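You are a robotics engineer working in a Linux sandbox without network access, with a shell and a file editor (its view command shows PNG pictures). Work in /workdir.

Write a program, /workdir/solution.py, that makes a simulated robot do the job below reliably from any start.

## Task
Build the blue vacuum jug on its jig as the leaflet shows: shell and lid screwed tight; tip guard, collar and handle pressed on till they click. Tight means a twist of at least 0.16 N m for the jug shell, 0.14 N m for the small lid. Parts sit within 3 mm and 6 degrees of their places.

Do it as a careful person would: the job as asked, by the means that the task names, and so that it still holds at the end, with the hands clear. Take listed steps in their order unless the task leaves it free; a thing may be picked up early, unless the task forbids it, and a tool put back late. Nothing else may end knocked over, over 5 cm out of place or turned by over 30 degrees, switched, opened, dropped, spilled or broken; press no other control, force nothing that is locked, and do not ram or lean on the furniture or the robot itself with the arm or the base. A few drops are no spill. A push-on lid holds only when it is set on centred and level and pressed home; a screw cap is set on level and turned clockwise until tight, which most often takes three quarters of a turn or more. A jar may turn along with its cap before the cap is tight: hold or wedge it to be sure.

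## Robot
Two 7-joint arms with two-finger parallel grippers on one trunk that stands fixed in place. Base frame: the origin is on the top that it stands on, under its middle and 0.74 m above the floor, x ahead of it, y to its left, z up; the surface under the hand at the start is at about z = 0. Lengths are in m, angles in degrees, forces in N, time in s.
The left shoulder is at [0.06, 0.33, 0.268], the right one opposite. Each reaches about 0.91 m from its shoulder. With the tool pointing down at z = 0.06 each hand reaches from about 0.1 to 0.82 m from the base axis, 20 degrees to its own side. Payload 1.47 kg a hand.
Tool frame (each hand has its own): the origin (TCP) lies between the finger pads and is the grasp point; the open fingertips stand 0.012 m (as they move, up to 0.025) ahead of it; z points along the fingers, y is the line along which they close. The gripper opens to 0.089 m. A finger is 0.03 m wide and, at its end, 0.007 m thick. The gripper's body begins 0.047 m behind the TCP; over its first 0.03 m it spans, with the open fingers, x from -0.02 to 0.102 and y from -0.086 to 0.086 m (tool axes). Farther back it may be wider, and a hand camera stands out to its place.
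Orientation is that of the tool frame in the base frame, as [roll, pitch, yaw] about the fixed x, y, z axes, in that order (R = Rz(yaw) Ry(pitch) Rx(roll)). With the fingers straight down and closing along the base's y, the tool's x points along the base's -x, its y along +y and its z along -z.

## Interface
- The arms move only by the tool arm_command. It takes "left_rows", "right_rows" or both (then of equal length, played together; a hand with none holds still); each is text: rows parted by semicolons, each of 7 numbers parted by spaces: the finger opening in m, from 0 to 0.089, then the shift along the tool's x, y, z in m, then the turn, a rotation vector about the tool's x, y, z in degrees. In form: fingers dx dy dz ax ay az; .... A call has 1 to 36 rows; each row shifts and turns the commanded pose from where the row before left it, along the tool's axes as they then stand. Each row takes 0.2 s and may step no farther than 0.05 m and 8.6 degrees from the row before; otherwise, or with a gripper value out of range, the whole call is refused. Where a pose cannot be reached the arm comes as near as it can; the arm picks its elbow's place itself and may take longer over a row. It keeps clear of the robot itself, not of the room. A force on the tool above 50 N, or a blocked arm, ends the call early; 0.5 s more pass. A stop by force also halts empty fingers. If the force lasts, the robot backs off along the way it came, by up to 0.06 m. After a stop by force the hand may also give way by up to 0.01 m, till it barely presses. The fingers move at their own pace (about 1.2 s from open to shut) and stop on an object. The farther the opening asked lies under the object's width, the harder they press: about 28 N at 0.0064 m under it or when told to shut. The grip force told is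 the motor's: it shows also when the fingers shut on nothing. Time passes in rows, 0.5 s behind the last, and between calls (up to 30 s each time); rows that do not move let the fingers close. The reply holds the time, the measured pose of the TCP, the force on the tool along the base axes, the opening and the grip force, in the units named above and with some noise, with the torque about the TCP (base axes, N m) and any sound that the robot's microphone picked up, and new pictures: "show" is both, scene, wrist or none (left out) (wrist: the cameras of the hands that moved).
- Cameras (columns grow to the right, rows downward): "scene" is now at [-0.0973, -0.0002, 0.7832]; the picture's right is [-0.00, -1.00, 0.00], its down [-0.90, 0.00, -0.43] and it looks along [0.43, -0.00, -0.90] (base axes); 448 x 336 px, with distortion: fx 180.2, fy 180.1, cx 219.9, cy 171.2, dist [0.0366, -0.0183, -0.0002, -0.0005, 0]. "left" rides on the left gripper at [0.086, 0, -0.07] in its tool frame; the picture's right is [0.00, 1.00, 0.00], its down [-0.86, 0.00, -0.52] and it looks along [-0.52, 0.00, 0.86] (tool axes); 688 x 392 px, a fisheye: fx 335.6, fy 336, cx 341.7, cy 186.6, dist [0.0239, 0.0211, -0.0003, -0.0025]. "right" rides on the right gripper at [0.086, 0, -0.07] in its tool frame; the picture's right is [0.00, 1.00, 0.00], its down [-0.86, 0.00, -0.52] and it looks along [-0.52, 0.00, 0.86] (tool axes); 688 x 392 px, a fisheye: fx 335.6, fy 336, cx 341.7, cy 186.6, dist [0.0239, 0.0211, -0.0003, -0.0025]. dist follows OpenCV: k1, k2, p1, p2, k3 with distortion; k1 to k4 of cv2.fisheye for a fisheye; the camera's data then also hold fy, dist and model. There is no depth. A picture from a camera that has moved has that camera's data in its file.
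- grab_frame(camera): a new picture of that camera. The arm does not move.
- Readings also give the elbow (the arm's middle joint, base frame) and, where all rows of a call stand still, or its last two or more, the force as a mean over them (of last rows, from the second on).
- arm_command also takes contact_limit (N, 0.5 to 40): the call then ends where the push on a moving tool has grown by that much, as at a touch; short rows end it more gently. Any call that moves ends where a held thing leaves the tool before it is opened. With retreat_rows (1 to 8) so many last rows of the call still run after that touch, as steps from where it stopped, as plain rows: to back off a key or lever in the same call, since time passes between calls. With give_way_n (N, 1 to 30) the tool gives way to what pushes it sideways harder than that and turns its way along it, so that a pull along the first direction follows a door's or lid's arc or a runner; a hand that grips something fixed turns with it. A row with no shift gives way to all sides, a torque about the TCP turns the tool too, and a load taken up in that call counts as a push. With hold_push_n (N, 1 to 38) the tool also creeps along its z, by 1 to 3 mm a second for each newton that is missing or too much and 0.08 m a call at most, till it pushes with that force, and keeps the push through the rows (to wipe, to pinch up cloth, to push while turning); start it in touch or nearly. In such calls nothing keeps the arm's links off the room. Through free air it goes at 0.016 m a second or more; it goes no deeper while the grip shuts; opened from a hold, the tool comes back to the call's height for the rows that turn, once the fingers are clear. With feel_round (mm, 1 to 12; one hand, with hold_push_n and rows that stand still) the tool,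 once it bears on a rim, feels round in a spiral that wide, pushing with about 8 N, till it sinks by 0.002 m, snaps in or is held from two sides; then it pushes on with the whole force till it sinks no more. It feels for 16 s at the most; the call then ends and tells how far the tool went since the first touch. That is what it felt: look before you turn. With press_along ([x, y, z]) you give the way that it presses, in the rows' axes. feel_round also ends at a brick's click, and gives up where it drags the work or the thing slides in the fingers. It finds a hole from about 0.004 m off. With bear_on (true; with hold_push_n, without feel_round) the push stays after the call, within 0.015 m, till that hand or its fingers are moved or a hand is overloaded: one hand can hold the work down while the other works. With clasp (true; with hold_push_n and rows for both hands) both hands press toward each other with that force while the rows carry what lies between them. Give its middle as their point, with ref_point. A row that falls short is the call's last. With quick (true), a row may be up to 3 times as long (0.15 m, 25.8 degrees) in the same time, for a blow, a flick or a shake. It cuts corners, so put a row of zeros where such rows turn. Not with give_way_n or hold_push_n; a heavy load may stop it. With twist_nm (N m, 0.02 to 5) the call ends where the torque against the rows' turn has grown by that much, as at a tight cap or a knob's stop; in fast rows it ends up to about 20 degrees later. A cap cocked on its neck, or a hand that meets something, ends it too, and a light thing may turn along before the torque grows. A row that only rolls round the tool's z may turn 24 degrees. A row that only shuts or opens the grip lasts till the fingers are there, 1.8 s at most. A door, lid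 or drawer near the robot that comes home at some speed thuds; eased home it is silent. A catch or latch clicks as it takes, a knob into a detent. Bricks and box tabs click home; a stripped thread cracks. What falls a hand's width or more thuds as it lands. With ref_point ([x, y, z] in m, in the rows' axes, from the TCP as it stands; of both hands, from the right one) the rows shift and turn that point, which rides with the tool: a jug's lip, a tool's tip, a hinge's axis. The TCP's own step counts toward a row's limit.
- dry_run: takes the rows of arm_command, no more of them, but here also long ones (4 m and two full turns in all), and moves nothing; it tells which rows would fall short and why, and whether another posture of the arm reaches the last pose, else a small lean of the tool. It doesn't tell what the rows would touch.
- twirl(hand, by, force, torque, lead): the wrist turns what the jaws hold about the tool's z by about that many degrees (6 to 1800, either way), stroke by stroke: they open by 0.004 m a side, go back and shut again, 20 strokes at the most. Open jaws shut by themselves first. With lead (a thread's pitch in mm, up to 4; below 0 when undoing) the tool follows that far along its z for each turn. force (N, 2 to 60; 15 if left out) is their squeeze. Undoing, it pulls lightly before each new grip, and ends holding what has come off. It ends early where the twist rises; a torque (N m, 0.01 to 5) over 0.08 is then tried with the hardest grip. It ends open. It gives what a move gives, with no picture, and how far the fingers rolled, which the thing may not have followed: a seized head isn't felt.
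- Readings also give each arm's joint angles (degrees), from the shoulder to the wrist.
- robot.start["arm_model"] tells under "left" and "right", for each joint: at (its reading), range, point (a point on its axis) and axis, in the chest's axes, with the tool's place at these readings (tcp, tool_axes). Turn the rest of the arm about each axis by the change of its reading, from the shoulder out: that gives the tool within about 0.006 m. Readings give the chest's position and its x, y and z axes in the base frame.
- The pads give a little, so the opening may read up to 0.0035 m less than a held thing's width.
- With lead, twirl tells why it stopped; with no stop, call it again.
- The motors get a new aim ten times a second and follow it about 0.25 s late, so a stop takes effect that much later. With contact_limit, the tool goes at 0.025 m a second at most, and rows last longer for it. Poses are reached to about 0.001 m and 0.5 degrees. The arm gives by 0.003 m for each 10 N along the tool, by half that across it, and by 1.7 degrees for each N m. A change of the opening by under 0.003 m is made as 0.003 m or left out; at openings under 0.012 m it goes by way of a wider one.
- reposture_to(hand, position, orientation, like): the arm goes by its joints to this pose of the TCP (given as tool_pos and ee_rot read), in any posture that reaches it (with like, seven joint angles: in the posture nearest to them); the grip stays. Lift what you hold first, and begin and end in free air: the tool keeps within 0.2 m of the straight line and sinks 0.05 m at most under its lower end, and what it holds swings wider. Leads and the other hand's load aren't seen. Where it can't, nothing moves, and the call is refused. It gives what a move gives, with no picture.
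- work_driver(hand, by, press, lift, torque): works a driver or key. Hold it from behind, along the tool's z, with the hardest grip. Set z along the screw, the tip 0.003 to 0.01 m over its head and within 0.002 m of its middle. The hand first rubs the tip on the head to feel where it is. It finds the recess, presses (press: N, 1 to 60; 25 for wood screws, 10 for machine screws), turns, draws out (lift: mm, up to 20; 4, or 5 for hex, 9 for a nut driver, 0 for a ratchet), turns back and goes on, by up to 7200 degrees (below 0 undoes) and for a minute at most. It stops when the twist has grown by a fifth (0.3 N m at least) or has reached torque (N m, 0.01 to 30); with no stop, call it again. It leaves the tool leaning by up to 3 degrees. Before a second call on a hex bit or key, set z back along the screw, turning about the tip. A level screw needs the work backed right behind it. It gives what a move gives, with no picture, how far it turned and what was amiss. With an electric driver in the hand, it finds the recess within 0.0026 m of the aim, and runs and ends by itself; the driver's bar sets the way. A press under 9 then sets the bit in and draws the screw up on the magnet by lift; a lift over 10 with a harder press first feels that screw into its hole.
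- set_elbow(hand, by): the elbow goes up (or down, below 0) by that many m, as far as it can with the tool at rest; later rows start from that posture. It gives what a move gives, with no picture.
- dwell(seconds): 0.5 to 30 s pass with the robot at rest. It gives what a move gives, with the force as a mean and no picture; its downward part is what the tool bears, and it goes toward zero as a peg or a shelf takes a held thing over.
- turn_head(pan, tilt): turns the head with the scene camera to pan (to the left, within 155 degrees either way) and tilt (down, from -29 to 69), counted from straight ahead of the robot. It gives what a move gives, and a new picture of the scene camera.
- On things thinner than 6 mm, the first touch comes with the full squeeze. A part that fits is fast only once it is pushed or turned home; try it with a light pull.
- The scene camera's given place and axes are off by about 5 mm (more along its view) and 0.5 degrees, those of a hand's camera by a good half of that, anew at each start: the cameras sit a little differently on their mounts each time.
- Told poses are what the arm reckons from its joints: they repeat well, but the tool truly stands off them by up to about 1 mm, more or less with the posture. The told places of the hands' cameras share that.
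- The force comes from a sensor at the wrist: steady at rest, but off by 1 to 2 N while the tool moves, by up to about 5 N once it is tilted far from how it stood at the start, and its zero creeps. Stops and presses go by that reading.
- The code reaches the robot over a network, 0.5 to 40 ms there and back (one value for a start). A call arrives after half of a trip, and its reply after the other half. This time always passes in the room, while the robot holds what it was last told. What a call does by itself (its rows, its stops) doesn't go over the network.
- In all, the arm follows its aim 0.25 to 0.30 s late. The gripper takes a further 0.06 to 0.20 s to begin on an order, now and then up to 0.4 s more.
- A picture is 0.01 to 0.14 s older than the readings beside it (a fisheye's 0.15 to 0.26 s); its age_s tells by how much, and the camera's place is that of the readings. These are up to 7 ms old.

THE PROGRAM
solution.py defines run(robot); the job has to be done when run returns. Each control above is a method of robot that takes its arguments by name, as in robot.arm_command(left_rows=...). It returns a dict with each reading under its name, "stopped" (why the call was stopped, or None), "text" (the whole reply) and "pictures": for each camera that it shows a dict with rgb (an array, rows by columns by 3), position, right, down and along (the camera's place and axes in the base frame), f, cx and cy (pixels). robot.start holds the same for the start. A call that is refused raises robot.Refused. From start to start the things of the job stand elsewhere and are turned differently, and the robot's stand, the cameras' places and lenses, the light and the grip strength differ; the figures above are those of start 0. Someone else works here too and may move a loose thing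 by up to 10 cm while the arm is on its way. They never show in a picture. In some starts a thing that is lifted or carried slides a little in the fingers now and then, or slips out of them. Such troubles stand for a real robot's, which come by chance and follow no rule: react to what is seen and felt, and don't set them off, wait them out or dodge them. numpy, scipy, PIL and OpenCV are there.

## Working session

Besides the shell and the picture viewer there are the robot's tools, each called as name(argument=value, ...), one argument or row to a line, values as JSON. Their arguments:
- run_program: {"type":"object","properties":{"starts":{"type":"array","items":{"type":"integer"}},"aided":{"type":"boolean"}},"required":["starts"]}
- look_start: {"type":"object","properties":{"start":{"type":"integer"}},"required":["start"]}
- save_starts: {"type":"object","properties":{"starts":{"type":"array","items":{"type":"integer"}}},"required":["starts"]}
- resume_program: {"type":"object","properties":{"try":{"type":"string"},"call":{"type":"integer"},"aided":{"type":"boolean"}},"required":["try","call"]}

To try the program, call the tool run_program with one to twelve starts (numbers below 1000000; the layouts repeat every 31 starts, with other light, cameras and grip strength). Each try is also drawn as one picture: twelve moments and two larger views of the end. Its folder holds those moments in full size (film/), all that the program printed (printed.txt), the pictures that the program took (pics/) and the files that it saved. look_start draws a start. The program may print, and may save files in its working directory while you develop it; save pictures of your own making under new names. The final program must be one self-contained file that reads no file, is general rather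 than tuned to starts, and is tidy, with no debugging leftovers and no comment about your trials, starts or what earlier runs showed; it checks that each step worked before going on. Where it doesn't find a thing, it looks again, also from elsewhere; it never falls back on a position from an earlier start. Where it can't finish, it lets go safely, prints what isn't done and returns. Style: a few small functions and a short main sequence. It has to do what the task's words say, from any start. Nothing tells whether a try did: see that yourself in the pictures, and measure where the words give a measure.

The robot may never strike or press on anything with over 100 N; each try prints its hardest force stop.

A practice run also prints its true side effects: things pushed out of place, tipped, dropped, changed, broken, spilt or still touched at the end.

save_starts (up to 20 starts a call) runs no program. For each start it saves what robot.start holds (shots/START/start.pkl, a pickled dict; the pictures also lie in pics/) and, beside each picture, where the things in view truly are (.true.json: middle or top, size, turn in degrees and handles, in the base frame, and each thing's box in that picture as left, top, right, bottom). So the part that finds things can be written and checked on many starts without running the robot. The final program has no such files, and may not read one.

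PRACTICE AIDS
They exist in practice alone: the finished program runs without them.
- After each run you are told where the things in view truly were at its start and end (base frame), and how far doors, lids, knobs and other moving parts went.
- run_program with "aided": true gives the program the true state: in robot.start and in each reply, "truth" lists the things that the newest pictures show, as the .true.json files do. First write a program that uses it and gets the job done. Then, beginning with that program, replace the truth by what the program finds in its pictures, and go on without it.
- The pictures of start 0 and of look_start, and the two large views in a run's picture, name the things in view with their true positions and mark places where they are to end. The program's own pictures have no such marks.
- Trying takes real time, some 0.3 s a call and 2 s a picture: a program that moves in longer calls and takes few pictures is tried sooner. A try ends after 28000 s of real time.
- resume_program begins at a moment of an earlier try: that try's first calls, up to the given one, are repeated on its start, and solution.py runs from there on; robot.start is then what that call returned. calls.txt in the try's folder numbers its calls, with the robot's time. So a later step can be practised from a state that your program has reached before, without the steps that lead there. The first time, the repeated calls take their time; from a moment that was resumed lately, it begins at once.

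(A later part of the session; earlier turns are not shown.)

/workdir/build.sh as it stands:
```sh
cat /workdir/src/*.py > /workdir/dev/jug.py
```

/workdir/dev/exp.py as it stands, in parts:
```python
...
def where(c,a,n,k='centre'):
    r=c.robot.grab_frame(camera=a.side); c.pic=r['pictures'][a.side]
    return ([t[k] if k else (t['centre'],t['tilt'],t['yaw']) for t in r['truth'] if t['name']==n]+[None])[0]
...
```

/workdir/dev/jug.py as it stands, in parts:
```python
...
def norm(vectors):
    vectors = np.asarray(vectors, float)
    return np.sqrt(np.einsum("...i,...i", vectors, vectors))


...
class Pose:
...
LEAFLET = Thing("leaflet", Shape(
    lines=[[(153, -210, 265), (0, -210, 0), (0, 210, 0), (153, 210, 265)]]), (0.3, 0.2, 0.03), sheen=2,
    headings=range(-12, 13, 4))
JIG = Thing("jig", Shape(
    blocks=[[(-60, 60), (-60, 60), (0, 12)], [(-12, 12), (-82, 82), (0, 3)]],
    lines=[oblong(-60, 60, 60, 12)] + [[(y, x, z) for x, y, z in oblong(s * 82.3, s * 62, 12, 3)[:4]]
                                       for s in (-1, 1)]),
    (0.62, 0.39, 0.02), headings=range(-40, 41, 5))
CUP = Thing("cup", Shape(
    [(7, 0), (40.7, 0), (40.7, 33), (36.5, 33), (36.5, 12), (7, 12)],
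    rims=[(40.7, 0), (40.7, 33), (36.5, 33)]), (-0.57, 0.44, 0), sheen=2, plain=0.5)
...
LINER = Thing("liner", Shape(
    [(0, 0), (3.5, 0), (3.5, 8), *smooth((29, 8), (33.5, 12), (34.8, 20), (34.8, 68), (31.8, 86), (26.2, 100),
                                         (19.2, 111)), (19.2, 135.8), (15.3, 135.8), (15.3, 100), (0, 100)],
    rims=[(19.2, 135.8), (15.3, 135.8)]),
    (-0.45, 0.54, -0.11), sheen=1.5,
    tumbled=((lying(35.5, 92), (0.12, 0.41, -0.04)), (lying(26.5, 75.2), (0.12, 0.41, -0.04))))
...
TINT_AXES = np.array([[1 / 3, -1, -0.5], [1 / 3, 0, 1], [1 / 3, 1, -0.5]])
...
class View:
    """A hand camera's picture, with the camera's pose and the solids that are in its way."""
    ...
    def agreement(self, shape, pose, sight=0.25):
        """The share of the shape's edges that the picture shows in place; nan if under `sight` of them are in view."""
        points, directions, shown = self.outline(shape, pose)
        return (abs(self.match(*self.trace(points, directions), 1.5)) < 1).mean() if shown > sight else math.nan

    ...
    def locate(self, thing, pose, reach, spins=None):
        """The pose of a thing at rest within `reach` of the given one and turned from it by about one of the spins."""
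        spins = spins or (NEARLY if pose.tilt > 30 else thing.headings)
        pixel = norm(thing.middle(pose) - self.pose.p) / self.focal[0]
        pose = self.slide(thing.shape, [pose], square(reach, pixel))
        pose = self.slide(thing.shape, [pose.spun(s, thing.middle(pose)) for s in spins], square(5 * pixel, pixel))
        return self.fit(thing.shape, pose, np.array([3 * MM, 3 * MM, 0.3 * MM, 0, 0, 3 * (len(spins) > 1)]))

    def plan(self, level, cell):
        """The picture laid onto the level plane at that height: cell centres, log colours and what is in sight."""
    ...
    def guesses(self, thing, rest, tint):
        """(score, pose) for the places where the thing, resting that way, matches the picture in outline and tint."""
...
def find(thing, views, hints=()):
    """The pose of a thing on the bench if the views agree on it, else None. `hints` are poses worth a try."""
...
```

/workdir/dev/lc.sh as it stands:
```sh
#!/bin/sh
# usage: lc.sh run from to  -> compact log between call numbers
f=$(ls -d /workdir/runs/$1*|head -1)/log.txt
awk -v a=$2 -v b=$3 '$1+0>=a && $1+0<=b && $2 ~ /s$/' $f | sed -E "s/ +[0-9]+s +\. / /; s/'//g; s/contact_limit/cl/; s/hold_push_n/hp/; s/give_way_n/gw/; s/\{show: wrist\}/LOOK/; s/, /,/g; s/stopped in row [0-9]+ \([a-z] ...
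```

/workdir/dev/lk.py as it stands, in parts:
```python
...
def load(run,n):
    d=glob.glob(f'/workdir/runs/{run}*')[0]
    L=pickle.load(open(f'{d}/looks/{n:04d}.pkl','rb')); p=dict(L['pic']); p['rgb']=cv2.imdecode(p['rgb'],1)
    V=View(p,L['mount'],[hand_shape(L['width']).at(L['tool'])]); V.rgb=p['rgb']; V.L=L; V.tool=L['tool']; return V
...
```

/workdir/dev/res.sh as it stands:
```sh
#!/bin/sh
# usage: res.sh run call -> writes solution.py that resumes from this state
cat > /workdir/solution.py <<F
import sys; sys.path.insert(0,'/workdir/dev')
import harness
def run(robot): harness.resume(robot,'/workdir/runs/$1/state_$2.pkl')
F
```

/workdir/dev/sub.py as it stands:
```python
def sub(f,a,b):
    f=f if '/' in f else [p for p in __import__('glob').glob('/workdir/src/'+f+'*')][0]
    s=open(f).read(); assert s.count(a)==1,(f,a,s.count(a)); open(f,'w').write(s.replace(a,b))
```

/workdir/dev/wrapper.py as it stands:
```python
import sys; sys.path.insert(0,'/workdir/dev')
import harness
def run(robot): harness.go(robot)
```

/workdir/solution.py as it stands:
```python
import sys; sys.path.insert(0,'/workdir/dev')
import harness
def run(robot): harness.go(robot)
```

```bash
cd /workdir && python - <<'E'
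import sys; sys.path.insert(0,'dev')
from sub import sub
sub('3','''    """A hand camera's picture, with the camera's pose and the solids that are in its way."""

    def __init__(self, picture, mount, blinds):''','''    """A picture, with the camera's pose and the solids that are in its way."""

    def __init__(self, picture, mount, blinds):''')
sub('3','''        self.lens = [*picture["dist"][::-1], 1]
''','''        self.fisheye = picture["model"] == "fisheye"
        self.lens = [*picture["dist"][:4 if self.fisheye else 2][::-1], 1]
''')
sub('3','''        angle = np.arctan2(off, local[..., 2])
        return local[..., :2] * (angle * np.polyval(self.lens, angle ** 2) / off)[..., None] * self.focal + self.middle
''','''        slant = np.arctan2(off, local[..., 2]) if self.fisheye else np.minimum(off / abs(local[..., 2]), 2)
        return local[..., :2] * (slant * np.polyval(self.lens, slant ** 2) / off)[..., None] * self.focal + self.middle
''')
sub('2','''    lines=[[(153, -210, 265), (0, -210, 0), (0, 210, 0), (153, 210, 265)]]), (0.3, 0.2, 0.03), sheen=2,''',
'''    lines=[[(73, -210, 265), (-80, -210, 0), (-80, 210, 0), (73, 210, 265)]]), (0.6, 0.3, 0.03), sheen=2,''')
sub('2','''[(-0.866, 0, 0.5, 0.004), (1, 0, 0, 0.2), (0, 1, 0, 0.217), (0, -1, 0, 0.217),''','''[(-0.866, 0, 0.5, 0.073), (1, 0, 0, 0.12), (0, 1, 0, 0.217), (0, -1, 0, 0.217),''')
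E
sh build.sh; cd dev; cat > tleaf2.py <<'E'
from lk import *
import json
for s in range(31):
    S=pickle.load(open(f'/workdir/shots/{s}/start.pkl','rb')); p=S['pictures']['scene']
    T=json.load(open(glob.glob(f'/workdir/shots/{s}/pics/*scene.true.json')[0])); T=T if isinstance(T,list) else T.get('things',T)
    t=[t for t in T if t['name']=='leaflet'][0]
    V=View(p,Pose(),[])
    g=V.guesses(LEAFLET,Pose(),LEAFLET.tint)
    c=np.array([*t['centre'][:2],0])-[0.018,0,0]
    places,tones,clear=V.plan(0,0.011); tints=(cv2.GaussianBlur(tones,(0,0),6)-V.bench_tone)@TINT_AXES
    k=np.unravel_index(norm(places-c).argmin(),clear.shape)
    L=[V.locate(LEAFLET,q,0.05) for _,q in g]
    print(s,round(p['f']),tints[k].round(2),[(round(float(sc),2),((q.p-c)[:2]*1000).round()) for sc,q in g],[(round(float(V.agreement(LEAFLET.shape,q)),2),((q.p-c)[:2]*1000).round()) for q in L])
E
python tleaf2.py | sed 's/array//g' | cut -c1-220; python -c "
import pickle;print(pickle.load(open('/workdir/shots/0/start.pkl','rb'))['pictures']['left'].keys(),pickle.load(open('/workdir/shots/0/start.pkl','rb'))['pictures']['left']['model'])"
```

```text
0 180 [0.4  0.29 0.01] [(0.72, ([ 18., -37.])), (0.7, ([18., -4.])), (0.69, ([ 18., -70.]))] [(0.67, ([16., -9.])), (0.67, ([17., -9.])), (0.69, ([18., -9.]))]
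1 191 [0.41 0.42 0.01] [(0.52, ([-344.,  610.])), (0.52, ([-344.,  577.])), (0.51, ([-333.,  643.]))] [(0.17, ([-333.,  599.])), (0.2, ([-328.,  603.])), (0.2, ([-332.,  598.]))]
2 225 [0.38 0.34 0.01] [(0.82, ([2., 6.])), (0.75, ([  2., -27.])), (0.73, ([ 2., 39.]))] [(0.76, ([3., 5.])), (0.67, ([3., 5.])), (0.68, ([3., 4.]))]
3 215 [0.49 0.43 0.01] [(0.63, ([-252.,  687.])), (0.56, ([-241.,  610.])), (0.53, ([-241.,  643.]))] [(0.4, ([-241.,  743.])), (0.17, ([-230.,  576.])), (0.4, ([-241.,  723.]))]
4 191 [0.26 0.37 0.02] [(0.91, ([-474., -731.])), (0.91, ([-474., -775.])), (0.9, ([-474., -830.]))] [(0.39, ([-479., -736.])), (0.39, ([-479., -735.])), (0.35, ([-479., -763.]))]
5 237 [0.41 0.4  0.  ] [(0.55, ([18., 12.])), (0.5, ([   7., -208.])), (0.49, ([ 18., -43.]))] [(0.73, ([11.,  3.])), (0.43, ([  14., -169.])), (0.59, ([14.,  6.]))]
6 190 [0.37 0.35 0.01] [(0.85, ([-9.,  0.])), (0.82, ([-614.,  572.])), (0.82, ([-482.,  572.]))] [(0.61, ([-4.,  7.])), (0.29, ([-598.,  515.])), (0.4, ([-491.,  497.]))]
7 193 [0.41 0.44 0.01] [(0.56, ([22., 16.])), (0.5, ([-286., -743.])), (0.5, ([-286., -776.]))] [(0.62, ([19., 16.])), (0.22, ([-285., -696.])), (0.27, ([-287., -814.]))]
8 204 [0.3  0.3  0.01] [(0.83, ([-630., -747.])), (0.83, ([-520., -747.])), (0.83, ([-630., -692.]))] [(0.1, ([-630., -810.])), (0.35, ([-540., -684.])), (0.08, ([-653., -761.]))]
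9 203 [0.38 0.35 0.02] [(0.91, ([-519., -598.])), (0.91, ([-519., -664.])), (0.9, ([-519., -719.]))] [(0.39, ([-522., -543.])), (0.43, ([-528., -626.])), (0.36, ([-530., -645.]))]
10 183 [0.25 0.33 0.01] [(0.87, ([-534.,  578.])), (0.85, ([-534.,  545.])), (0.85, ([-534.,  666.]))] [(0.44, ([-531.,  517.])), (0.4, ([-531.,  518.])), (0.28, ([-535.,  608.]))]
11 185 [0.31 0.3  0.01] [(0.91, ([-519., -680.])), (0.91, ([-519., -625.])), (0.88, ([-508., -559.]))] [(0.35, ([-523., -615.])), (0.43, ([-522., -593.])), (0.35, ([-513., -496.]))]
12 179 [ 0.22  0.34 -0.  ] [(0.87, ([-520.,  593.])), (0.87, ([-520.,  560.])), (0.87, ([-520.,  626.]))] [(0.41, ([-519.,  660.])), (0.39, ([-521.,  641.])), (0.46, ([-515.,  700.]))]
13 204 [0.19 0.35 0.01] [(0.65, ([  -3., -115.])), (0.65, ([ -3., -16.])), (0.63, ([ -3., -71.]))] [(0.43, ([   0., -109.])), (0.96, ([-0.,  4.])), (0.44, ([   0., -110.]))]
14 184 [0.4  0.43 0.01] [(0.52, ([-487., -567.])), (0.51, ([ 8., -6.])), (0.49, ([-476., -699.]))] [(0.23, ([-490., -517.])), (0.56, ([8., 2.])), (0.19, ([-503., -655.]))]
15 219 [0.34 0.36 0.01] [(0.87, ([-451., -792.])), (0.86, ([-451., -737.])), (0.84, ([-451., -704.]))] [(0.22, ([-470., -783.])), (0.28, ([-470., -746.])), (0.3, ([-470., -747.]))]
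16 180 [0.34 0.34 0.01] [(0.91, ([-486.,  689.])), (0.9, ([-486.,  656.])), (0.87, ([-486.,  722.]))] [(0.36, ([-494.,  673.])), (0.37, ([-497.,  579.])), (0.36, ([-494.,  674.]))]
17 185 [0.36 0.37 0.02] [(0.65, ([ -6., -12.])), (0.64, ([ 60., 626.])), (0.63, ([ 60., 659.]))] [(0.79, ([-2., -7.])), (0.2, ([ 53., 633.])), (0.2, ([ 53., 632.]))]
18 235 [0.28 0.37 0.  ] [(0.71, ([ 11., -16.])), (0.71, ([-253.,  688.])), (0.68, ([-242.,  611.]))] [(0.71, ([12., -3.])), (0.35, ([-246.,  721.])), (0.32, ([-244.,  602.]))]
19 227 [0.38 0.33 0.01] [(0.82, ([-524., -642.])), (0.82, ([-524., -587.])), (0.81, ([-513., -543.]))] [(0.4, ([-523., -602.])), (0.43, ([-523., -566.])), (0.44, ([-523., -549.]))]
20 182 [ 0.36  0.35 -0.  ] [(0.79, ([  2., -61.])), (0.78, ([  2., -28.])), (0.74, ([2., 5.]))] [(0.62, ([-4.,  1.])), (0.64, ([2., 3.])), (0.62, ([4., 8.]))]
21 198 [0.36 0.32 0.01] [(0.84, ([-5.,  5.])), (0.77, ([ 61., 720.])), (0.77, ([ -5., -28.]))] [(0.93, ([0., 2.])), (0.33, ([ 68., 728.])), (0.93, ([0., 2.]))]
22 210 [0.26 0.29 0.02] [(0.87, ([-522., -587.])), (0.87, ([-522., -642.])), (0.86, ([-522., -543.]))] [(0.44, ([-529., -561.])), (0.38, ([-531., -599.])), (0.47, ([-528., -553.]))]
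23 200 [0.48 0.49 0.02] [(0.61, ([-320.,  709.])), (0.57, ([-507.,  324.])), (0.56, ([-518.,  379.]))] [(0.42, ([-329.,  764.])), (0.39, ([-531.,  353.])), (0.31, ([-546.,  423.]))]
24 195 [0.24 0.32 0.01] [(0.78, ([-507., -669.])), (0.77, ([-518., -790.])), (0.77, ([-496.,  453.]))] [(0.28, ([-489., -594.])), (0.22, ([-492., -728.])), (0.4, ([-507.,  482.]))]
25 184 [0.32 0.3  0.02] [(0.88, ([-5., -4.])), (0.81, ([ -5., -37.])), (0.8, ([-5., 29.]))] [(0.99, ([-1., -1.])), (0.99, ([-1., -1.])), (0.99, ([-1., -1.]))]
26 202 [0.36 0.35 0.  ] [(0.85, ([6., 3.])), (0.8, ([-511.,  509.])), (0.79, ([ 6., 36.]))] [(0.89, ([11., 10.])), (0.37, ([-516.,  500.])), (0.89, ([11., 10.]))]
27 192 [0.4  0.4  0.02] [(0.82, ([-385.,  810.])), (0.8, ([-396.,  777.])), (0.76, ([-374.,  854.]))] [(0.4, ([-358.,  884.])), (0.34, ([-364.,  853.])), (0.4, ([-358.,  887.]))]
28 197 [0.37 0.35 0.01] [(0.88, ([-7., -4.])), (0.81, ([-7., 29.])), (0.8, ([ -7., -37.]))] [(0.88, ([-3.,  1.])), (0.88, ([-3.,  1.])), (0.88, ([-3.,  1.]))]
29 184 [0.23 0.3  0.01] [(0.91, ([-520., -643.])), (0.91, ([-520., -687.])), (0.9, ([-520., -742.]))] [(0.36, ([-519., -567.])), (0.35, ([-520., -641.])), (0.23, ([-505., -661.]))]
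30 188 [0.33 0.34 0.  ] [(0.85, ([-446., -670.])), (0.85, ([-446., -725.])), (0.85, ([-446., -626.]))] [(0.36, ([-446., -609.])), (0.29, ([-445., -652.])), (0.36, ([-447., -552.]))]
dict_keys(['position', 'right', 'down', 'along', 'f', 'cx', 'cy', 'fy', 'dist', 'model', 'age_s', 'rgb']) fisheye
```

```bash
cd /workdir && python - <<'E'
import sys; sys.path.insert(0,'dev')
from sub import sub
sub('3','''    """A picture, with the camera's pose and the solids that are in its way."""
''','''    """A hand camera's picture, with the camera's pose and the solids that are in its way."""
''')
sub('3','''        self.fisheye = picture["model"] == "fisheye"
        self.lens = [*picture["dist"][:4 if self.fisheye else 2][::-1], 1]
''','''        self.lens = [*picture["dist"][::-1], 1]
''')
sub('3','''        slant = np.arctan2(off, local[..., 2]) if self.fisheye else np.minimum(off / abs(local[..., 2]), 2)
        return local[..., :2] * (slant * np.polyval(self.lens, slant ** 2) / off)[..., None] * self.focal + self.middle
''','''        angle = np.arctan2(off, local[..., 2])
        return local[..., :2] * (angle * np.polyval(self.lens, angle ** 2) / off)[..., None] * self.focal + self.middle
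''')
sub('2','(0.6, 0.3, 0.03), sheen=2,','(0.4, 0.33, 0.01), sheen=2,')
E
sh build.sh; cd dev; cat > tleaf.py <<'E'
from lk import *
import sys,time
runs=sorted(d for d in glob.glob('/workdir/runs/0[4-9]*') if os.path.exists(d+'/looks'))
def ovs(d):
    out=[]
    for f in sorted(glob.glob(d+'/looks/*.pkl')):
        if int(f[-8:-4])>100: break
        L=pickle.load(open(f,'rb'))
        if L['by'] in('overview','search'): out.append(int(f[-8:-4]))
    return out
if __name__=='__main__':
  for d in runs:
    r=os.path.basename(d); ns=ovs(d)
    if len(ns)<2: continue
    Vs=[load(r,n) for n in ns[:2]]
    t=next(V.L['truth']['leaflet'] for V in Vs if 'leaflet' in V.L['truth']); c=np.array([*t['centre'][:2],0])-[0.018,0,0]
    out=[]
    jig=find(JIG,Vs)
    for hints in ([],[Pose(jig.p+[0.27,y,0]) for y in (-0.08,0,0.08)]):
        t0=time.time(); f=find(LEAFLET,Vs,hints)
        out.append((f and (((f.p-c)[:2]*1000).round(),round(f.yaw,1)),[round(float(d[1]),2) for d in jug.DEBUG],round(time.time()-t0,1)))
    print(r,*out)
E
python tleaf.py 2>&1 | sed 's/array//g' | cut -c1-260
```

```text
042_start101 (None, [], 0.6) ((([ 3., -1.]), 1.1), [0.65, 0.67, 0.97, 0.74, 0.56], 1.3)
042_start106 (None, [], 0.5) ((([9., 1.]), 0.4), [0.69, 0.67, 0.92, 0.92, 0.77, 0.64], 1.5)
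044_start101 (None, [0.51], 0.6) ((([ 4., -1.]), 1.2), [0.51, 0.67, 0.95, 0.66, 0.71], 1.2)
044_start106 (None, [], 0.6) ((([9., 1.]), 0.4), [0.69, 0.69, 0.92, 0.92, 0.77, 0.65], 1.6)
052_start107 (None, [], 0.5) ((([ 3., -2.]), 0.2), [0.74, 0.66, 0.8, 0.91, 0.8], 1.2)
052_start108 (None, [], 0.6) ((([-1., -2.]), 0.1), [0.45, 0.38, 0.75, 0.74, 0.59], 1.5)
052_start109 (None, [], 0.4) ((([ 3., -5.]), 0.0), [0.82, 0.68, 0.74, 0.84, 0.53, 0.51], 1.3)
052_start110 (None, [], 0.4) ((([3., 0.]), 0.2), [0.65, 0.85, 0.79, 0.34], 1.3)
055_start111 (None, [], 0.6) ((([ -0., -13.]), 0.4), [0.72, 0.75, 0.91, 0.91, 0.74, 0.73], 1.5)
055_start112 (None, [], 0.5) ((([-5., -1.]), 0.1), [0.74, 0.84, 0.84, 0.77], 1.2)
055_start113 (None, [], 0.5) ((([-0., -2.]), -0.2), [0.79, 0.66, 0.89, 0.89, 0.54], 1.4)
055_start115 (None, [], 0.7) ((([ 3., -6.]), 0.2), [0.79, 0.98, 0.98, 0.8, 0.55], 1.5)
056_start111 (None, [0.41], 0.8) ((([ -1., -10.]), 0.4), [0.41, 0.72, 0.75, 0.76, 0.91, 0.7], 1.5)
056_start113 (None, [], 0.6) ((([-0.,  1.]), -0.4), [0.78, 0.65, 0.9, 0.9, 0.59], 1.4)
056_start116 (None, [], 0.4) ((([ 3., -0.]), 0.1), [0.58, 0.81, 0.79, 0.69, 0.7], 1.2)
056_start118 (None, [], 0.6) ((([-0.,  2.]), -0.3), [0.79, 0.98, 0.93, 0.59, 0.64], 1.4)
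```

```bash
cd /workdir && python - <<'E'
import sys; sys.path.insert(0,'dev')
from sub import sub
sub('2','''    lines=[[(73, -210, 265), (-80, -210, 0), (-80, 210, 0), (73, 210, 265)]]), (0.4, 0.33, 0.01), sheen=2,''','''    lines=[[(153, -210, 265), (0, -210, 0), (0, 210, 0), (153, 210, 265)]]), (0.3, 0.2, 0.03), sheen=2,''')
sub('2','''[(-0.866, 0, 0.5, 0.073), (1, 0, 0, 0.12), (0, 1, 0, 0.217), (0, -1, 0, 0.217),''','''[(-0.866, 0, 0.5, 0.004), (1, 0, 0, 0.2), (0, 1, 0, 0.217), (0, -1, 0, 0.217),''')
sub('5','SEARCH_ORDER = [LEAFLET, JIG,','SEARCH_ORDER = [JIG, LEAFLET,')
sub('5','''            hints = [Pose(self.where[LINER].p * [1, 1, 0])] if thing is CUP and LINER in self.where else []
''','''            hints = self.hints(thing)
''')
sub('5','''    def identify(self, things, views):''','''    def hints(self, thing):
        """Places worth a look for a thing that others may hide: the cup under the liner, the leaflet behind the jig."""
        if thing is CUP and LINER in self.where:
            return [Pose(self.where[LINER].p * [1, 1, 0])]
        if thing is LEAFLET and JIG in self.where:
            return [Pose(self.where[JIG].p + [0.19, aside, 0]) for aside in (-0.08, 0, 0.08)]
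        return []

    def identify(self, things, views):''')
E
sh build.sh; cd dev; sed -i 's/-\[0.018,0,0\]/-[0.098,0,0]/; s/\[0.27,y,0\]/[0.19,y,0]/' tleaf.py; python tleaf.py 2>&1 | sed 's/array//g' | cut -c1-260; sh res.sh 056_start113 411
```

```text
042_start101 ((([ 3., -3.]), 1.1), [0.97, 0.97, 0.71, 0.6, 0.67], 0.9) ((([ 3., -3.]), 1.1), [0.97, 0.97, 0.71, 0.6, 0.67, 0.65, 0.67, 0.89, 0.74], 1.6)
042_start106 ((([9., 1.]), 0.4), [0.92, 0.64], 0.9) ((([9., 1.]), 0.4), [0.92, 0.64, 0.69, 0.56, 0.92, 0.92, 0.64, 0.64], 1.7)
044_start101 ((([ 4., -3.]), 1.2), [0.95, 0.95, 0.71, 0.67, 0.67, 0.67], 1.1) ((([ 4., -3.]), 1.2), [0.95, 0.95, 0.71, 0.67, 0.67, 0.67, 0.67, 0.67, 0.71, 0.72], 1.6)
044_start106 ((([9., 1.]), 0.3), [0.92, 0.64], 0.9) ((([9., 1.]), 0.3), [0.92, 0.64, 0.69, 0.68, 0.92, 0.92, 0.65, 0.65], 1.7)
052_start107 (None, [], 0.7) ((([  3., -30.]), 0.2), [0.74, 0.66, 0.92, 0.89, 0.89], 1.7)
052_start108 (None, [], 0.5) ((([-1., -3.]), 0.1), [0.45, 0.37, 0.75, 0.74, 0.59], 1.5)
052_start109 ((([  3., -37.]), -0.0), [0.63, 0.65], 0.6) ((([ 3., -5.]), 0.0), [0.63, 0.65, 0.74, 0.59, 0.74, 0.84, 0.51, 0.51], 1.7)
052_start110 ((([  3., -16.]), 0.3), [0.77, 0.71, 0.55, 0.0], 0.7) ((([3., 0.]), 0.3), [0.77, 0.71, 0.55, 0.0, 0.66, 0.77, 0.8, 0.65], 1.5)
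055_start111 ((([-1., 18.]), 0.4), [0.72, 0.76, 0.97], 0.7) ((([-1., 18.]), 0.4), [0.72, 0.76, 0.97, 0.72, 0.75, 0.77, 0.92, 0.97, 0.97], 1.8)
055_start112 ((([ -5., -15.]), 0.2), [0.74, 0.84, 0.74], 0.7) ((([ -5., -15.]), 0.2), [0.74, 0.84, 0.74, 0.74, 0.84, 0.84, 0.77, 0.77], 1.6)
055_start113 ((([-0., -1.]), -0.2), [0.85, 0.9, 0.78], 0.5) ((([-0., -1.]), -0.2), [0.85, 0.9, 0.78, 0.78, 0.66, 0.9, 0.9, 0.85, 0.85], 1.6)
055_start115 ((([  2., -21.]), 0.2), [0.79, 0.8, 0.98], 0.5) ((([  2., -21.]), 0.2), [0.79, 0.8, 0.98], 0.5)
056_start111 ((([-1., 17.]), 0.4), [0.73, 0.76, 0.94, 0.38], 0.8) ((([-1., 17.]), 0.4), [0.73, 0.76, 0.94, 0.38, 0.73, 0.75, 0.77, 0.92, 0.92], 1.8)
056_start113 ((([-0.,  1.]), -0.4), [0.85, 0.9, 0.78], 0.5) ((([-0.,  1.]), -0.4), [0.85, 0.9, 0.78, 0.78, 0.65, 0.9, 0.9, 0.59, 0.85], 1.4)
056_start116 (None, [], 0.4) ((([ 3., -1.]), 0.1), [0.58, 0.79, 0.79, 0.69, 0.71], 1.3)
056_start118 ((([ -0., -10.]), -0.3), [0.98, 0.8, 0.83], 0.6) ((([ -0., -10.]), -0.3), [0.98, 0.8, 0.83], 0.6)
```

resume_program(
  try="056_start113",
  call=411,
  aided=true,
)

```text
start 113: the program ran to its end; ended at 851 s after 116 calls; force stops 1, the hardest at 50 N; side effects: none; picture: runs/057_start113/film.png
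truly, at the start (base frame, m): small base cap middle [0.419, 0.516, 0.01], turned 102.0 degrees; rubber cushion middle [0.285, 0.578, 0.006], turned 25.0 degrees; glass liner middle [0.314, 0.457, 0.068], turned -5.0 degrees; neck gasket middle [0.222, 0.343, 0.006], turned 35.0 degrees; trim ring middle [0.297, -0.217, 0.002], turned -27.0 degrees; short strainer middle [0.408, 0.122, 0.021], turned -108.0 degrees; tip guard middle [0.225, 0.225, 0.006], turned 103.0 degrees; jug shell middle [0.381, 0.294, 0.042], turned 66.0 degrees; spout collar middle [0.406, 0.021, 0.018], turned 128.0 degrees; jug handle middle [0.415, -0.151, 0.064], turned 90.0 degrees; small lid middle [0.43, -0.271, 0.016], turned 55.0 degrees; leaflet middle [0.584, 0.11, 0.133], turned -90.0 degrees
truly, at the end (base frame, m): small base cap middle [0.28, 0.11, 0.022], turned 29.0 degrees; glass liner middle [0.281, 0.109, 0.094], turned -65.0 degrees; trim ring middle [0.281, 0.11, 0.146], turned 2.0 degrees; short strainer middle [0.28, 0.109, 0.15], turned -109.0 degrees; jug shell middle [0.28, 0.11, 0.092], turned -133.0 degrees; spout collar middle [0.28, 0.111, 0.167], turned -91.0 degrees; jug handle middle [0.281, 0.168, 0.132], turned -91.0 degrees; small lid middle [0.281, 0.117, 0.188], turned -92.0 degrees; leaflet middle [0.584, 0.11, 0.133], turned -90.0 degrees
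the jug is built
```

```bash
cd /workdir && sh dev/lc.sh 057_start113 440 600 200
```

```text
440 arm l 4 {cl: 4} 722.4 [0.2809,0.1579,0.2068] [179.9,0.1,89.8] q125.7 F [-0.3,0.2,2.6] M [-0.11,-0.09,-0.01] w 0.0 21.7 
441 arm l 1 723.2 [0.2806,0.1581,0.2067] [179.7,0.3,89.8] q125.6 F [0.5,0.0,6.4] M [-0.1,-0.11,-0.01] w 0.0 22.2 
442 arm l 1 723.9 [0.2805,0.158,0.2066] [179.6,0.4,89.8] q125.6 F [-0.4,0.9,9.9] M [-0.15,-0.1,-0.02] w 0.0 21.8 
443 arm l 1 724.7 [0.2806,0.1582,0.2064] [179.5,0.6,89.8] q125.4 F [-0.9,0.2,13.4] M [-0.19,-0.07,-0.02] w 0.0 21.9 
444 arm l 1 725.5 [0.2811,0.1584,0.2055] [179.6,0.5,89.8] q126.2 F [-2.0,0.8,16.0] M [-0.01,-0.03,-0.04] w 0.0 22.0 [heard: snap]
445 arm l 4 726.8 [0.2807,0.1583,0.2057] [179.9,0.1,89.8] q126.3 F [-0.1,0.0,1.6] M [-0.07,-0.08,-0.01] w 0.0 22.5 
446 arm l 3 728.0 [0.2803,0.1576,0.2177] [179.9,0.1,89.8] q126.3 F [-0.4,0.4,0.5] M [-0.08,-0.09,-0.03] w 0.0 23.0 
447 arm l 3 729.2 [0.2801,0.1579,0.2631] [179.9,0.0,89.8] q125.9 F [-0.2,0.2,0.4] M [-0.04,-0.06,-0.02] w 0.0 22.8 
448 arm l 1 LOOK 730.0 [0.2803,0.1577,0.263] [179.9,0.0,89.8] q125.9 F [-0.3,0.1,0.5] M [-0.03,-0.06,-0.02] w 0.0 22.3 
448 871s inspect handle [0.76] [-0.7 0.7 -0.4] t0.5 y0.1 | err [-0.1 -0.1 0.1] truth t0 y-90.0
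448 871s === STEP strainer
449 rep l 1 732.2 [0.3282,0.2524,0.3116] [-180.0,0.2,44.5] q59.9 F [-0.4,0.3,0.4] M [-0.04,-0.1,-0.01] w 0.0 23.0 
450 rep l 1 734.3 [0.3297,0.36,0.3597] [-179.9,-0.1,0.0] q-6.3 F [-0.5,0.1,0.5] M [-0.03,-0.1,-0.01] w 0.0 23.1 
450 876s take strainer right lean 0 [ 52. 25. 0. 101. -0. 53. -8.]
451 arm r 2 736.9 [0.3298,-0.3604,0.3596] [-180.0,0.0,0.0] q-6.2 F [0.3,0.8,-0.7] M [-0.11,0.03,-0.02] w 0.0537 0.0 
452 rep r 1 738.3 [0.4663,-0.1565,0.2844] [179.9,0.5,30.1] q-7.0 F [0.4,0.4,-0.8] M [-0.04,0.04,-0.01] w 0.0537 0.0 
453 rep r 1 739.7 [0.4072,0.1222,0.1199] [-180.0,0.2,60.0] q-7.0 F [0.2,0.5,-1.4] M [-0.07,0.03,-0.01] w 0.0537 0.1 
454 arm r 1 LOOK 740.5 [0.4083,0.122,0.1211] [180.0,-0.1,59.9] q-7.0 F [0.4,0.6,-0.9] M [-0.08,0.06,-0.01] w 0.0537 0.1 
454 882s close_look strainer True [0.46,0.94] [408.3 120.8 -0. ] t0.0 y0.0 | err [ 0.3 -1.2 0. ] truth t0 y-108.0
455 arm r 1 741.4 [0.4084,0.121,0.1157] [180.0,-0.1,59.9] q-7.0 F [0.5,1.0,-0.4] M [-0.14,0.07,-0.01] w 0.0537 0.0 
456 arm r 6 {cl: 8} 744.0 [0.4082,0.1206,0.0634] [180.0,0.0,59.9] q-6.8 F [0.3,0.7,-0.7] M [-0.1,0.05,-0.01] w 0.0537 0.1 
457 arm r 1 744.8 [0.4081,0.1206,0.06] [180.0,-0.1,59.9] q-6.8 F [0.2,0.7,-0.6] M [-0.09,0.02,-0.01] w 0.0537 0.1 
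458 arm r 1 745.6 [0.4083,0.1207,0.0617] [180.0,-0.1,59.9] q-6.8 F [0.4,0.9,-0.8] M [-0.13,0.05,0.0] w 0.0537 0.0 
459 arm r 1 LOOK 746.4 [0.4083,0.1207,0.0616] [180.0,-0.1,59.9] q-6.8 F [0.8,0.6,-0.8] M [-0.09,0.12,0.0] w 0.0537 0.0 
459 888s close_look strainer True [0.83,0.85] [408. 120.7 -0. ] t0.0 y0.0 | err [-0. -1.3 0. ] truth t0 y-108.0
460 arm r 1 747.2 [0.4081,0.1208,0.0606] [180.0,-0.1,59.9] q-6.8 F [0.5,0.7,-0.7] M [-0.1,0.06,0.0] w 0.0537 0.0 
461 arm r 2 748.8 [0.4081,0.1208,0.0606] [180.0,-0.1,59.9] q-6.8 F [0.6,0.9,-0.5] M [-0.13,0.08,0.0] w 0.0407 18.0 
462 arm r 1 LOOK 749.6 [0.4081,0.1208,0.0606] [180.0,-0.1,59.9] q-6.8 F [0.7,0.8,-0.5] M [-0.11,0.09,0.0] w 0.0407 18.0 
463 arm r 4 751.0 [0.4079,0.1205,0.0771] [180.0,-0.1,59.9] q-6.8 F [-0.1,1.0,-0.5] M [-0.13,-0.03,-0.01] w 0.0407 17.9 
464 arm r 4 752.4 [0.4082,0.1204,0.1208] [-179.9,-0.1,59.9] q-6.8 F [0.2,0.4,-1.4] M [-0.06,0.03,-0.01] w 0.0407 17.5 
465 rep r 1 754.0 [0.3507,0.1099,0.3364] [180.0,-0.1,59.9] q-3.3 F [0.3,0.9,-0.8] M [-0.13,0.03,-0.01] w 0.0407 17.8 
466 rep r 1 755.1 [0.2801,0.1096,0.2856] [180.0,-0.1,59.9] q3.6 F [0.2,0.9,-0.8] M [-0.13,0.02,-0.01] w 0.0407 18.2 
467 arm r 3 {cl: 6} 756.7 [0.2807,0.1097,0.2606] [180.0,-0.1,59.9] q3.6 F [0.5,0.9,-0.8] M [-0.13,0.07,-0.01] w 0.0407 17.9 
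468 arm r 1 LOOK 757.5 [0.2807,0.1097,0.2608] [180.0,-0.1,59.9] q3.6 F [0.4,0.9,-0.7] M [-0.14,0.06,-0.01] w 0.0407 17.2 
468 904s refit strainer [0.78,0.85,0.84] moved [-0. 0. 0.] [-0. 0. -0.] | err [-0.3 -0.4 0.2] truth t0 y-108.0
468 904s line_up [0.57] [281.1 109.3 129. ] t0.0 y-0.2 shift [ 0.5 -0.2 0. ]
469 arm r 1 758.7 [0.2813,0.109,0.2528] [180.0,-0.1,59.9] q3.5 F [0.5,0.9,-1.0] M [-0.13,0.06,-0.01] w 0.0407 17.7 
470 arm r 22 {cl: 4} 762.7 [0.2816,0.1098,0.2087] [180.0,-0.1,59.9] q3.8 F [0.4,0.7,0.1] M [-0.17,0.06,-0.01] w 0.0407 17.5 ["TOUCH
470 913s lower 1.6
471 arm r 2 764.5 [0.2811,0.1095,0.2087] [180.0,-0.1,59.9] q3.8 F [0.3,0.6,-0.6] M [-0.1,0.04,-0.01] w 0.0499 0.0 
472 arm r 3 765.7 [0.2811,0.1092,0.2208] [180.0,-0.1,59.9] q3.7 F [0.5,0.7,-0.9] M [-0.1,0.07,-0.01] w 0.0499 0.1 
473 arm r 3 766.8 [0.281,0.1094,0.2658] [180.0,-0.1,59.9] q3.6 F [0.5,1.0,-1.0] M [-0.16,0.07,-0.02] w 0.0499 0.1 
474 arm r 1 LOOK 767.6 [0.281,0.1095,0.266] [180.0,-0.1,59.9] q3.6 F [0.5,0.8,-0.6] M [-0.11,0.07,-0.01] w 0.0499 0.1 
474 922s inspect strainer [0.88] [-0.7 -1.3 0.1] t0.1 y-0.0 | err [ 0.3 -1. 0.1] truth t0 y-107.0
474 922s === STEP lid
475 rep r 1 769.4 [0.3982,-0.1481,0.3338] [179.2,0.2,29.9] q-1.7 F [0.3,0.9,-0.8] M [-0.14,0.04,-0.01] w 0.0499 0.1 
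476 rep r 1 771.5 [0.3308,-0.3596,0.3598] [-179.9,0.1,0.1] q-6.3 F [0.9,0.9,-0.4] M [-0.13,0.12,-0.01] w 0.0499 0.0 
476 926s take lid right lean 0 [ 10. -4. 0. 145. -0. 39. 95.]
477 arm r 2 774.5 [0.3299,-0.36,0.3598] [-179.9,0.1,0.1] q-6.4 F [0.5,0.8,-0.6] M [-0.12,0.07,0.0] w 0.0719 0.0 
478 rep r 1 776.2 [0.4178,-0.319,0.2352] [179.9,0.0,-42.3] q43.9 F [0.4,0.8,-0.8] M [-0.12,0.05,-0.01] w 0.0719 0.0 
479 rep r 1 778.0 [0.4357,-0.2651,0.0982] [-179.9,0.1,-84.9] q94.2 F [0.7,1.1,-0.9] M [-0.16,0.1,-0.01] w 0.0719 0.0 
480 arm r 1 LOOK 778.8 [0.4358,-0.2654,0.0985] [-179.9,0.2,-84.8] q94.0 F [0.4,1.0,-0.8] M [-0.15,0.06,-0.01] w 0.0719 0.0 
480 934s close_look lid True [0.31,0.84] [ 434.7 -266.1 0. ] t0.0 y55.6 | err [ 4.7 4.9 -0.4] truth t0 y55.0
481 arm r 1 780.3 [0.434,-0.2658,0.093] [-179.9,0.2,-84.3] q93.5 F [0.5,0.8,-0.7] M [-0.12,0.07,0.0] w 0.0719 0.1 
482 arm r 6 {cl: 8} 783.0 [0.4344,-0.2658,0.0406] [-179.9,0.2,-84.3] q94.1 F [0.2,0.6,-0.7] M [-0.08,0.02,-0.01] w 0.0719 0.0 
483 arm r 1 783.7 [0.4344,-0.266,0.0374] [-179.9,0.2,-84.3] q94.1 F [0.2,0.8,-0.5] M [-0.12,0.01,-0.01] w 0.0719 0.1 
484 arm r 1 LOOK 784.5 [0.4346,-0.266,0.0377] [-179.8,0.2,-84.3] q94.1 F [0.4,0.8,-0.7] M [-0.11,0.05,0.0] w 0.0719 0.2 
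484 940s close_look lid True [0.35,0.63] [ 434.8 -265.8 0. ] t0.0 y55.6 | err [ 4.8 5.2 -0.4] truth t0 y55.0
485 arm r 1 785.4 [0.4345,-0.266,0.0377] [-179.8,0.2,-84.3] q94.1 F [0.4,0.7,-0.5] M [-0.11,0.04,-0.01] w 0.0719 0.1 
486 arm r 2 787.3 [0.4346,-0.266,0.0378] [-179.8,0.2,-84.3] q94.1 F [0.3,0.7,-0.4] M [-0.11,0.04,-0.01] w 0.0587 16.2 
487 arm r 1 LOOK 788.1 [0.4346,-0.266,0.0378] [-179.8,0.2,-84.3] q94.1 F [0.1,0.7,-0.4] M [-0.1,0.02,-0.01] w 0.0587 16.5 
488 arm r 4 789.5 [0.4345,-0.266,0.0539] [-179.8,0.2,-84.3] q93.8 F [0.5,0.7,-1.0] M [-0.11,0.07,-0.02] w 0.0587 16.6 
489 arm r 5 791.1 [0.4351,-0.2657,0.098] [179.8,0.1,-84.3] q93.6 F [0.4,0.8,-1.1] M [-0.11,0.05,-0.01] w 0.0587 16.3 
490 rep r 1 792.5 [0.434,-0.1961,0.2175] [179.8,0.1,-84.3] q102.9 F [0.4,0.7,-1.2] M [-0.11,0.07,-0.01] w 0.0587 16.8 
491 rep r 1 794.3 [0.415,-0.0871,0.2348] [-180.0,0.5,-12.9] q46.8 F [0.4,0.6,-1.1] M [-0.09,0.06,-0.01] w 0.0587 16.5 
492 rep r 1 796.2 [0.3633,0.0178,0.25] [-179.6,0.1,58.3] q-10.0 F [0.5,0.8,-1.1] M [-0.11,0.08,-0.02] w 0.0587 17.3 
493 rep r 1 798.0 [0.2801,0.1102,0.2629] [180.0,-0.1,129.7] q-65.7 F [0.3,0.5,-1.3] M [-0.06,0.05,-0.01] w 0.0587 15.9 
494 arm r 3 {cl: 6} 799.6 [0.2805,0.1098,0.2375] [-179.9,0.0,129.8] q-65.5 F [0.3,0.7,-0.7] M [-0.11,0.06,-0.01] w 0.0587 16.9 
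495 arm r 1 LOOK 800.4 [0.2806,0.1099,0.238] [180.0,-0.1,129.8] q-65.5 F [0.2,0.9,-1.0] M [-0.13,0.03,0.0] w 0.0587 16.6 
495 961s refit lid [0.38,0.82,0.8] moved [-0.3 0.1 -0.4] [0. 0. 0.] | err [ 1. -7.4 0.2] truth t0 y-91.0
495 961s line_up [0.67] [281. 109.4 172.3] t0.0 y-90.2 shift [ 0.4 -0.2 0. ]
496 arm r 1 801.6 [0.2812,0.1094,0.2293] [180.0,-0.1,129.8] q-65.5 F [0.3,0.9,-1.0] M [-0.14,0.05,-0.01] w 0.0587 16.7 
497 arm r 7 {cl: 4} 803.7 [0.2806,0.1104,0.2139] [-179.9,0.0,129.8] q-65.1 F [0.4,0.5,-0.1] M [-0.11,0.1,-0.01] w 0.0587 16.3 ["TOUCH
497 969s lower 0.2
498 arm r 30 {hp: 5,twist_nm: 0.1} 810.7 [0.2811,0.1096,0.2121] [-179.8,0.0,-45.3] q109.5 F [-0.8,1.3,3.1] M [-0.03,0.15,0.02] w 0.0587 16.6 
499 arm r 8 {hp: 1,gw: 1} 812.9 [0.2813,0.1091,0.2122] [-179.8,0.0,-45.3] q109.5 F [-0.1,1.6,-0.2] M [-0.06,0.05,0.0] w 0.0587 16.7 
500 arm r 2 814.2 [0.2813,0.1092,0.2122] [-179.8,0.0,-45.3] q109.5 F [0.6,0.6,-0.7] M [-0.09,0.08,-0.01] w 0.068 0.1 
501 arm r 2 815.2 [0.2811,0.1089,0.2358] [-179.8,0.0,-45.3] q109.2 F [0.7,0.3,-0.8] M [-0.05,0.11,-0.01] w 0.068 0.1 
502 arm r 12 818.2 [0.2811,0.1093,0.2359] [179.8,0.0,134.9] q-70.4 F [0.8,0.5,-1.0] M [-0.08,0.11,-0.02] w 0.068 0.1 
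503 arm r 2 819.1 [0.2812,0.1094,0.2121] [179.9,0.0,134.7] q-69.8 F [0.5,0.8,-0.8] M [-0.12,0.06,0.0] w 0.068 0.0 
504 arm r 1 819.9 [0.2813,0.1092,0.2136] [179.8,0.0,134.7] q-69.8 F [0.5,0.7,-0.6] M [-0.1,0.07,-0.01] w 0.068 0.0 
505 arm r 2 821.8 [0.2813,0.1093,0.2138] [179.8,0.0,134.6] q-69.8 F [0.5,0.7,-0.4] M [-0.09,0.08,-0.02] w 0.0587 16.6 
506 arm r 30 {hp: 5,twist_nm: 0.1} 829.0 [0.2801,0.1101,0.2118] [179.9,0.1,-32.1] q96.6 F [0.5,0.1,-0.4] M [-0.13,0.1,-0.05] w 0.0587 16.5 [the torque grew by the amount asked
507 arm r 1 {hp: 5} 829.8 [0.2801,0.1106,0.2117] [179.9,0.1,-34.1] q98.6 F [0.1,0.1,2.3] M [-0.16,0.11,0.08] w 0.0587 16.8 
508 arm r 1 {hp: 5} 830.5 [0.2801,0.1109,0.2117] [179.9,0.1,-35.6] q100.1 F [-0.2,-1.4,4.7] M [-0.22,0.18,0.13] w 0.0587 16.6 
509 arm r 1 {hp: 5} 831.3 [0.28,0.111,0.2117] [179.8,0.1,-37.9] q102.4 F [-0.3,-1.4,4.7] M [-0.21,0.17,0.14] w 0.0587 16.9 
510 arm r 1 {hp: 5} 832.1 [0.2801,0.111,0.2118] [179.8,0.0,-39.6] q104.2 F [-0.2,-1.7,4.7] M [-0.16,0.13,0.14] w 0.0587 17.0 
511 arm r 1 {hp: 5} 832.9 [0.2801,0.111,0.2118] [179.7,0.0,-41.6] q106.2 F [-0.2,-1.8,4.3] M [-0.15,0.13,0.16] w 0.0587 16.8 
512 arm r 1 {hp: 5} 833.6 [0.2801,0.1111,0.2118] [179.7,0.0,-43.8] q108.4 F [-0.3,-1.6,4.7] M [-0.15,0.12,0.18] w 0.0587 17.0 
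513 arm r 1 {hp: 5} 834.4 [0.2802,0.1113,0.2118] [179.7,-0.1,-45.5] q110.1 F [-0.2,-2.1,6.2] M [-0.2,0.17,0.2] w 0.0587 16.5 
514 arm r 1 {hp: 5} 835.2 [0.2798,0.1113,0.2118] [179.8,-0.2,-47.8] q112.6 F [-0.6,-1.6,4.9] M [-0.24,0.24,0.21] w 0.0587 16.8 
515 arm r 1 {hp: 5} 835.9 [0.2804,0.1114,0.2118] [179.7,0.1,-49.7] q114.1 F [-1.1,-2.1,5.2] M [-0.31,0.16,0.24] w 0.0587 16.5 
516 arm r 1 {hp: 5} 836.7 [0.2799,0.1114,0.2117] [179.8,0.0,-51.4] q116.1 F [-0.6,-1.8,4.8] M [-0.25,0.31,0.23] w 0.0587 16.8 
517 arm r 1 {hp: 5} 837.5 [0.2805,0.1116,0.212] [179.7,0.0,-53.8] q118.2 F [-1.0,-2.2,4.9] M [-0.16,0.15,0.23] w 0.0587 16.0 
518 arm r 1 {hp: 5} 838.2 [0.2804,0.1115,0.212] [179.7,0.0,-55.6] q120.1 F [-0.9,-2.4,5.1] M [-0.22,0.2,0.27] w 0.0587 16.7 
519 arm r 1 {hp: 5} 839.0 [0.2802,0.1118,0.212] [179.8,-0.1,-57.0] q121.6 F [-1.2,-2.0,5.2] M [-0.28,0.32,0.55] w 0.0587 16.6 
520 arm r 5 {hp: 1} 840.6 [0.2806,0.1115,0.212] [179.8,-0.1,-57.3] q121.8 F [-1.2,-0.3,0.1] M [-0.22,0.3,0.47] w 0.0587 16.1 
521 arm r 2 841.5 [0.2806,0.1108,0.2117] [179.8,0.0,-51.2] q115.7 F [0.3,0.6,-0.8] M [-0.06,0.09,-0.01] w 0.0587 16.8 
522 arm r 2 842.7 [0.2807,0.111,0.2127] [179.8,0.0,-51.1] q115.6 F [0.5,0.6,-0.8] M [-0.1,0.07,-0.01] w 0.068 0.0 
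523 arm r 3 843.9 [0.2812,0.1117,0.2246] [179.8,0.0,-51.1] q115.5 F [0.3,0.6,-1.0] M [-0.09,0.05,-0.01] w 0.068 0.1 
524 arm r 3 845.0 [0.2809,0.1111,0.2698] [179.8,0.0,-51.1] q115.2 F [0.6,0.4,-0.9] M [-0.06,0.09,0.0] w 0.068 0.0 
525 arm r 1 LOOK 845.8 [0.2809,0.1111,0.2698] [179.8,0.0,-51.1] q115.2 F [0.4,0.6,-1.1] M [-0.09,0.05,-0.01] w 0.068 0.1 
525 1121s inspect lid [0.8] [-0.1 -0.3 -0.2] t1.1 y-1.6 | err [-0.1 -7.8 -0.2] truth t0 y-92.0
526 rep r 1 848.7 [0.3981,-0.147,0.3345] [178.5,-2.0,-26.3] q54.6 F [0.7,0.9,-0.9] M [-0.15,0.1,-0.01] w 0.068 0.1 
527 rep r 1 850.6 [0.3298,-0.3607,0.3598] [179.9,-0.1,0.1] q-6.3 F [0.4,0.6,-0.6] M [-0.08,0.07,-0.01] w 0.068 0.1 
527 1126s PRINT the jug is built
527 1126s END
```

View /workdir/runs/057_start113/film.png

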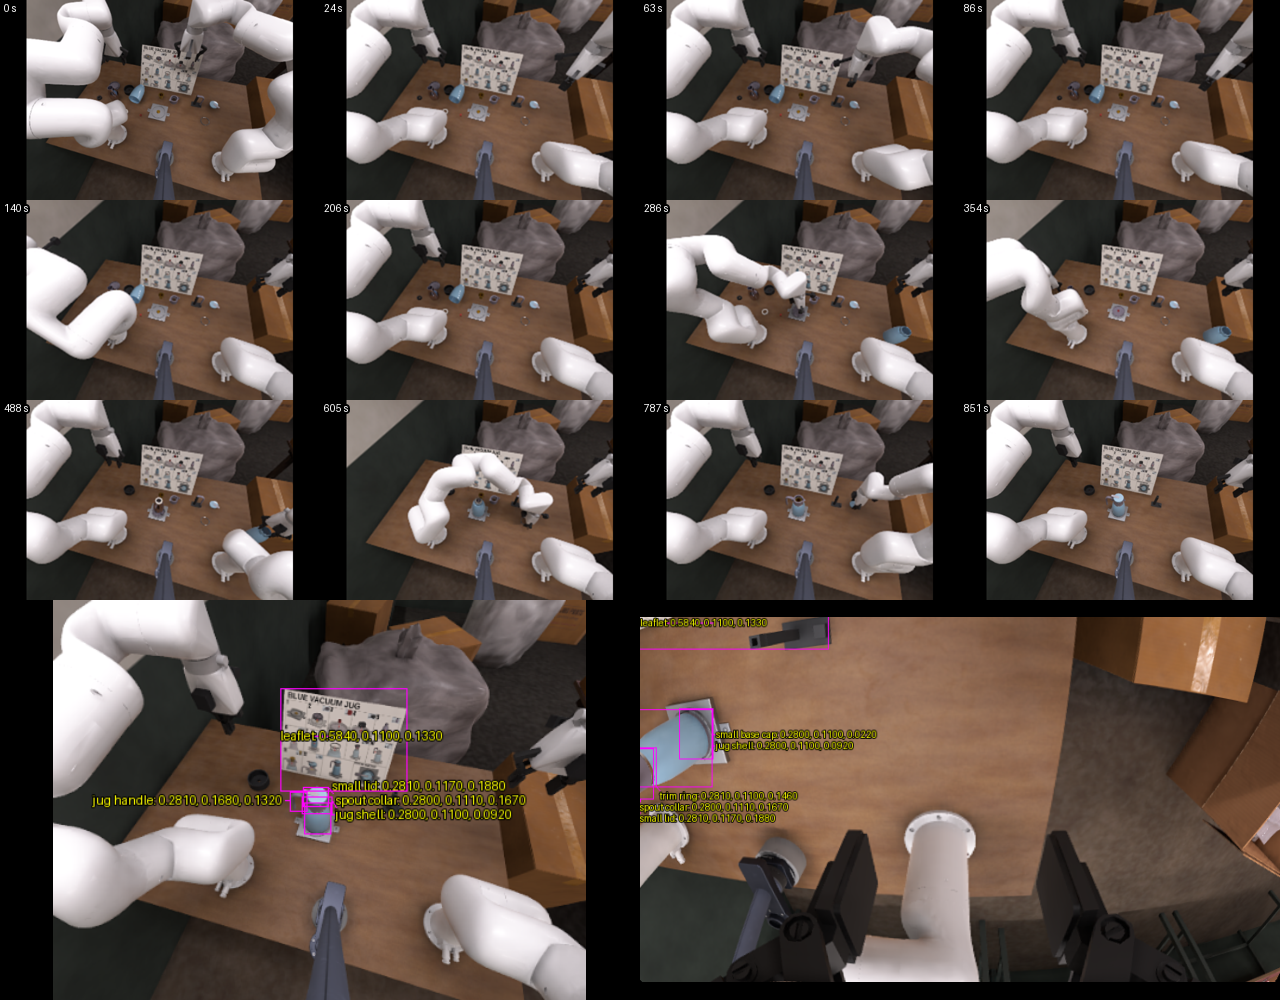

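```bash
cd /workdir && cp dev/wrapper.py solution.py
```

```text
(no output)
```

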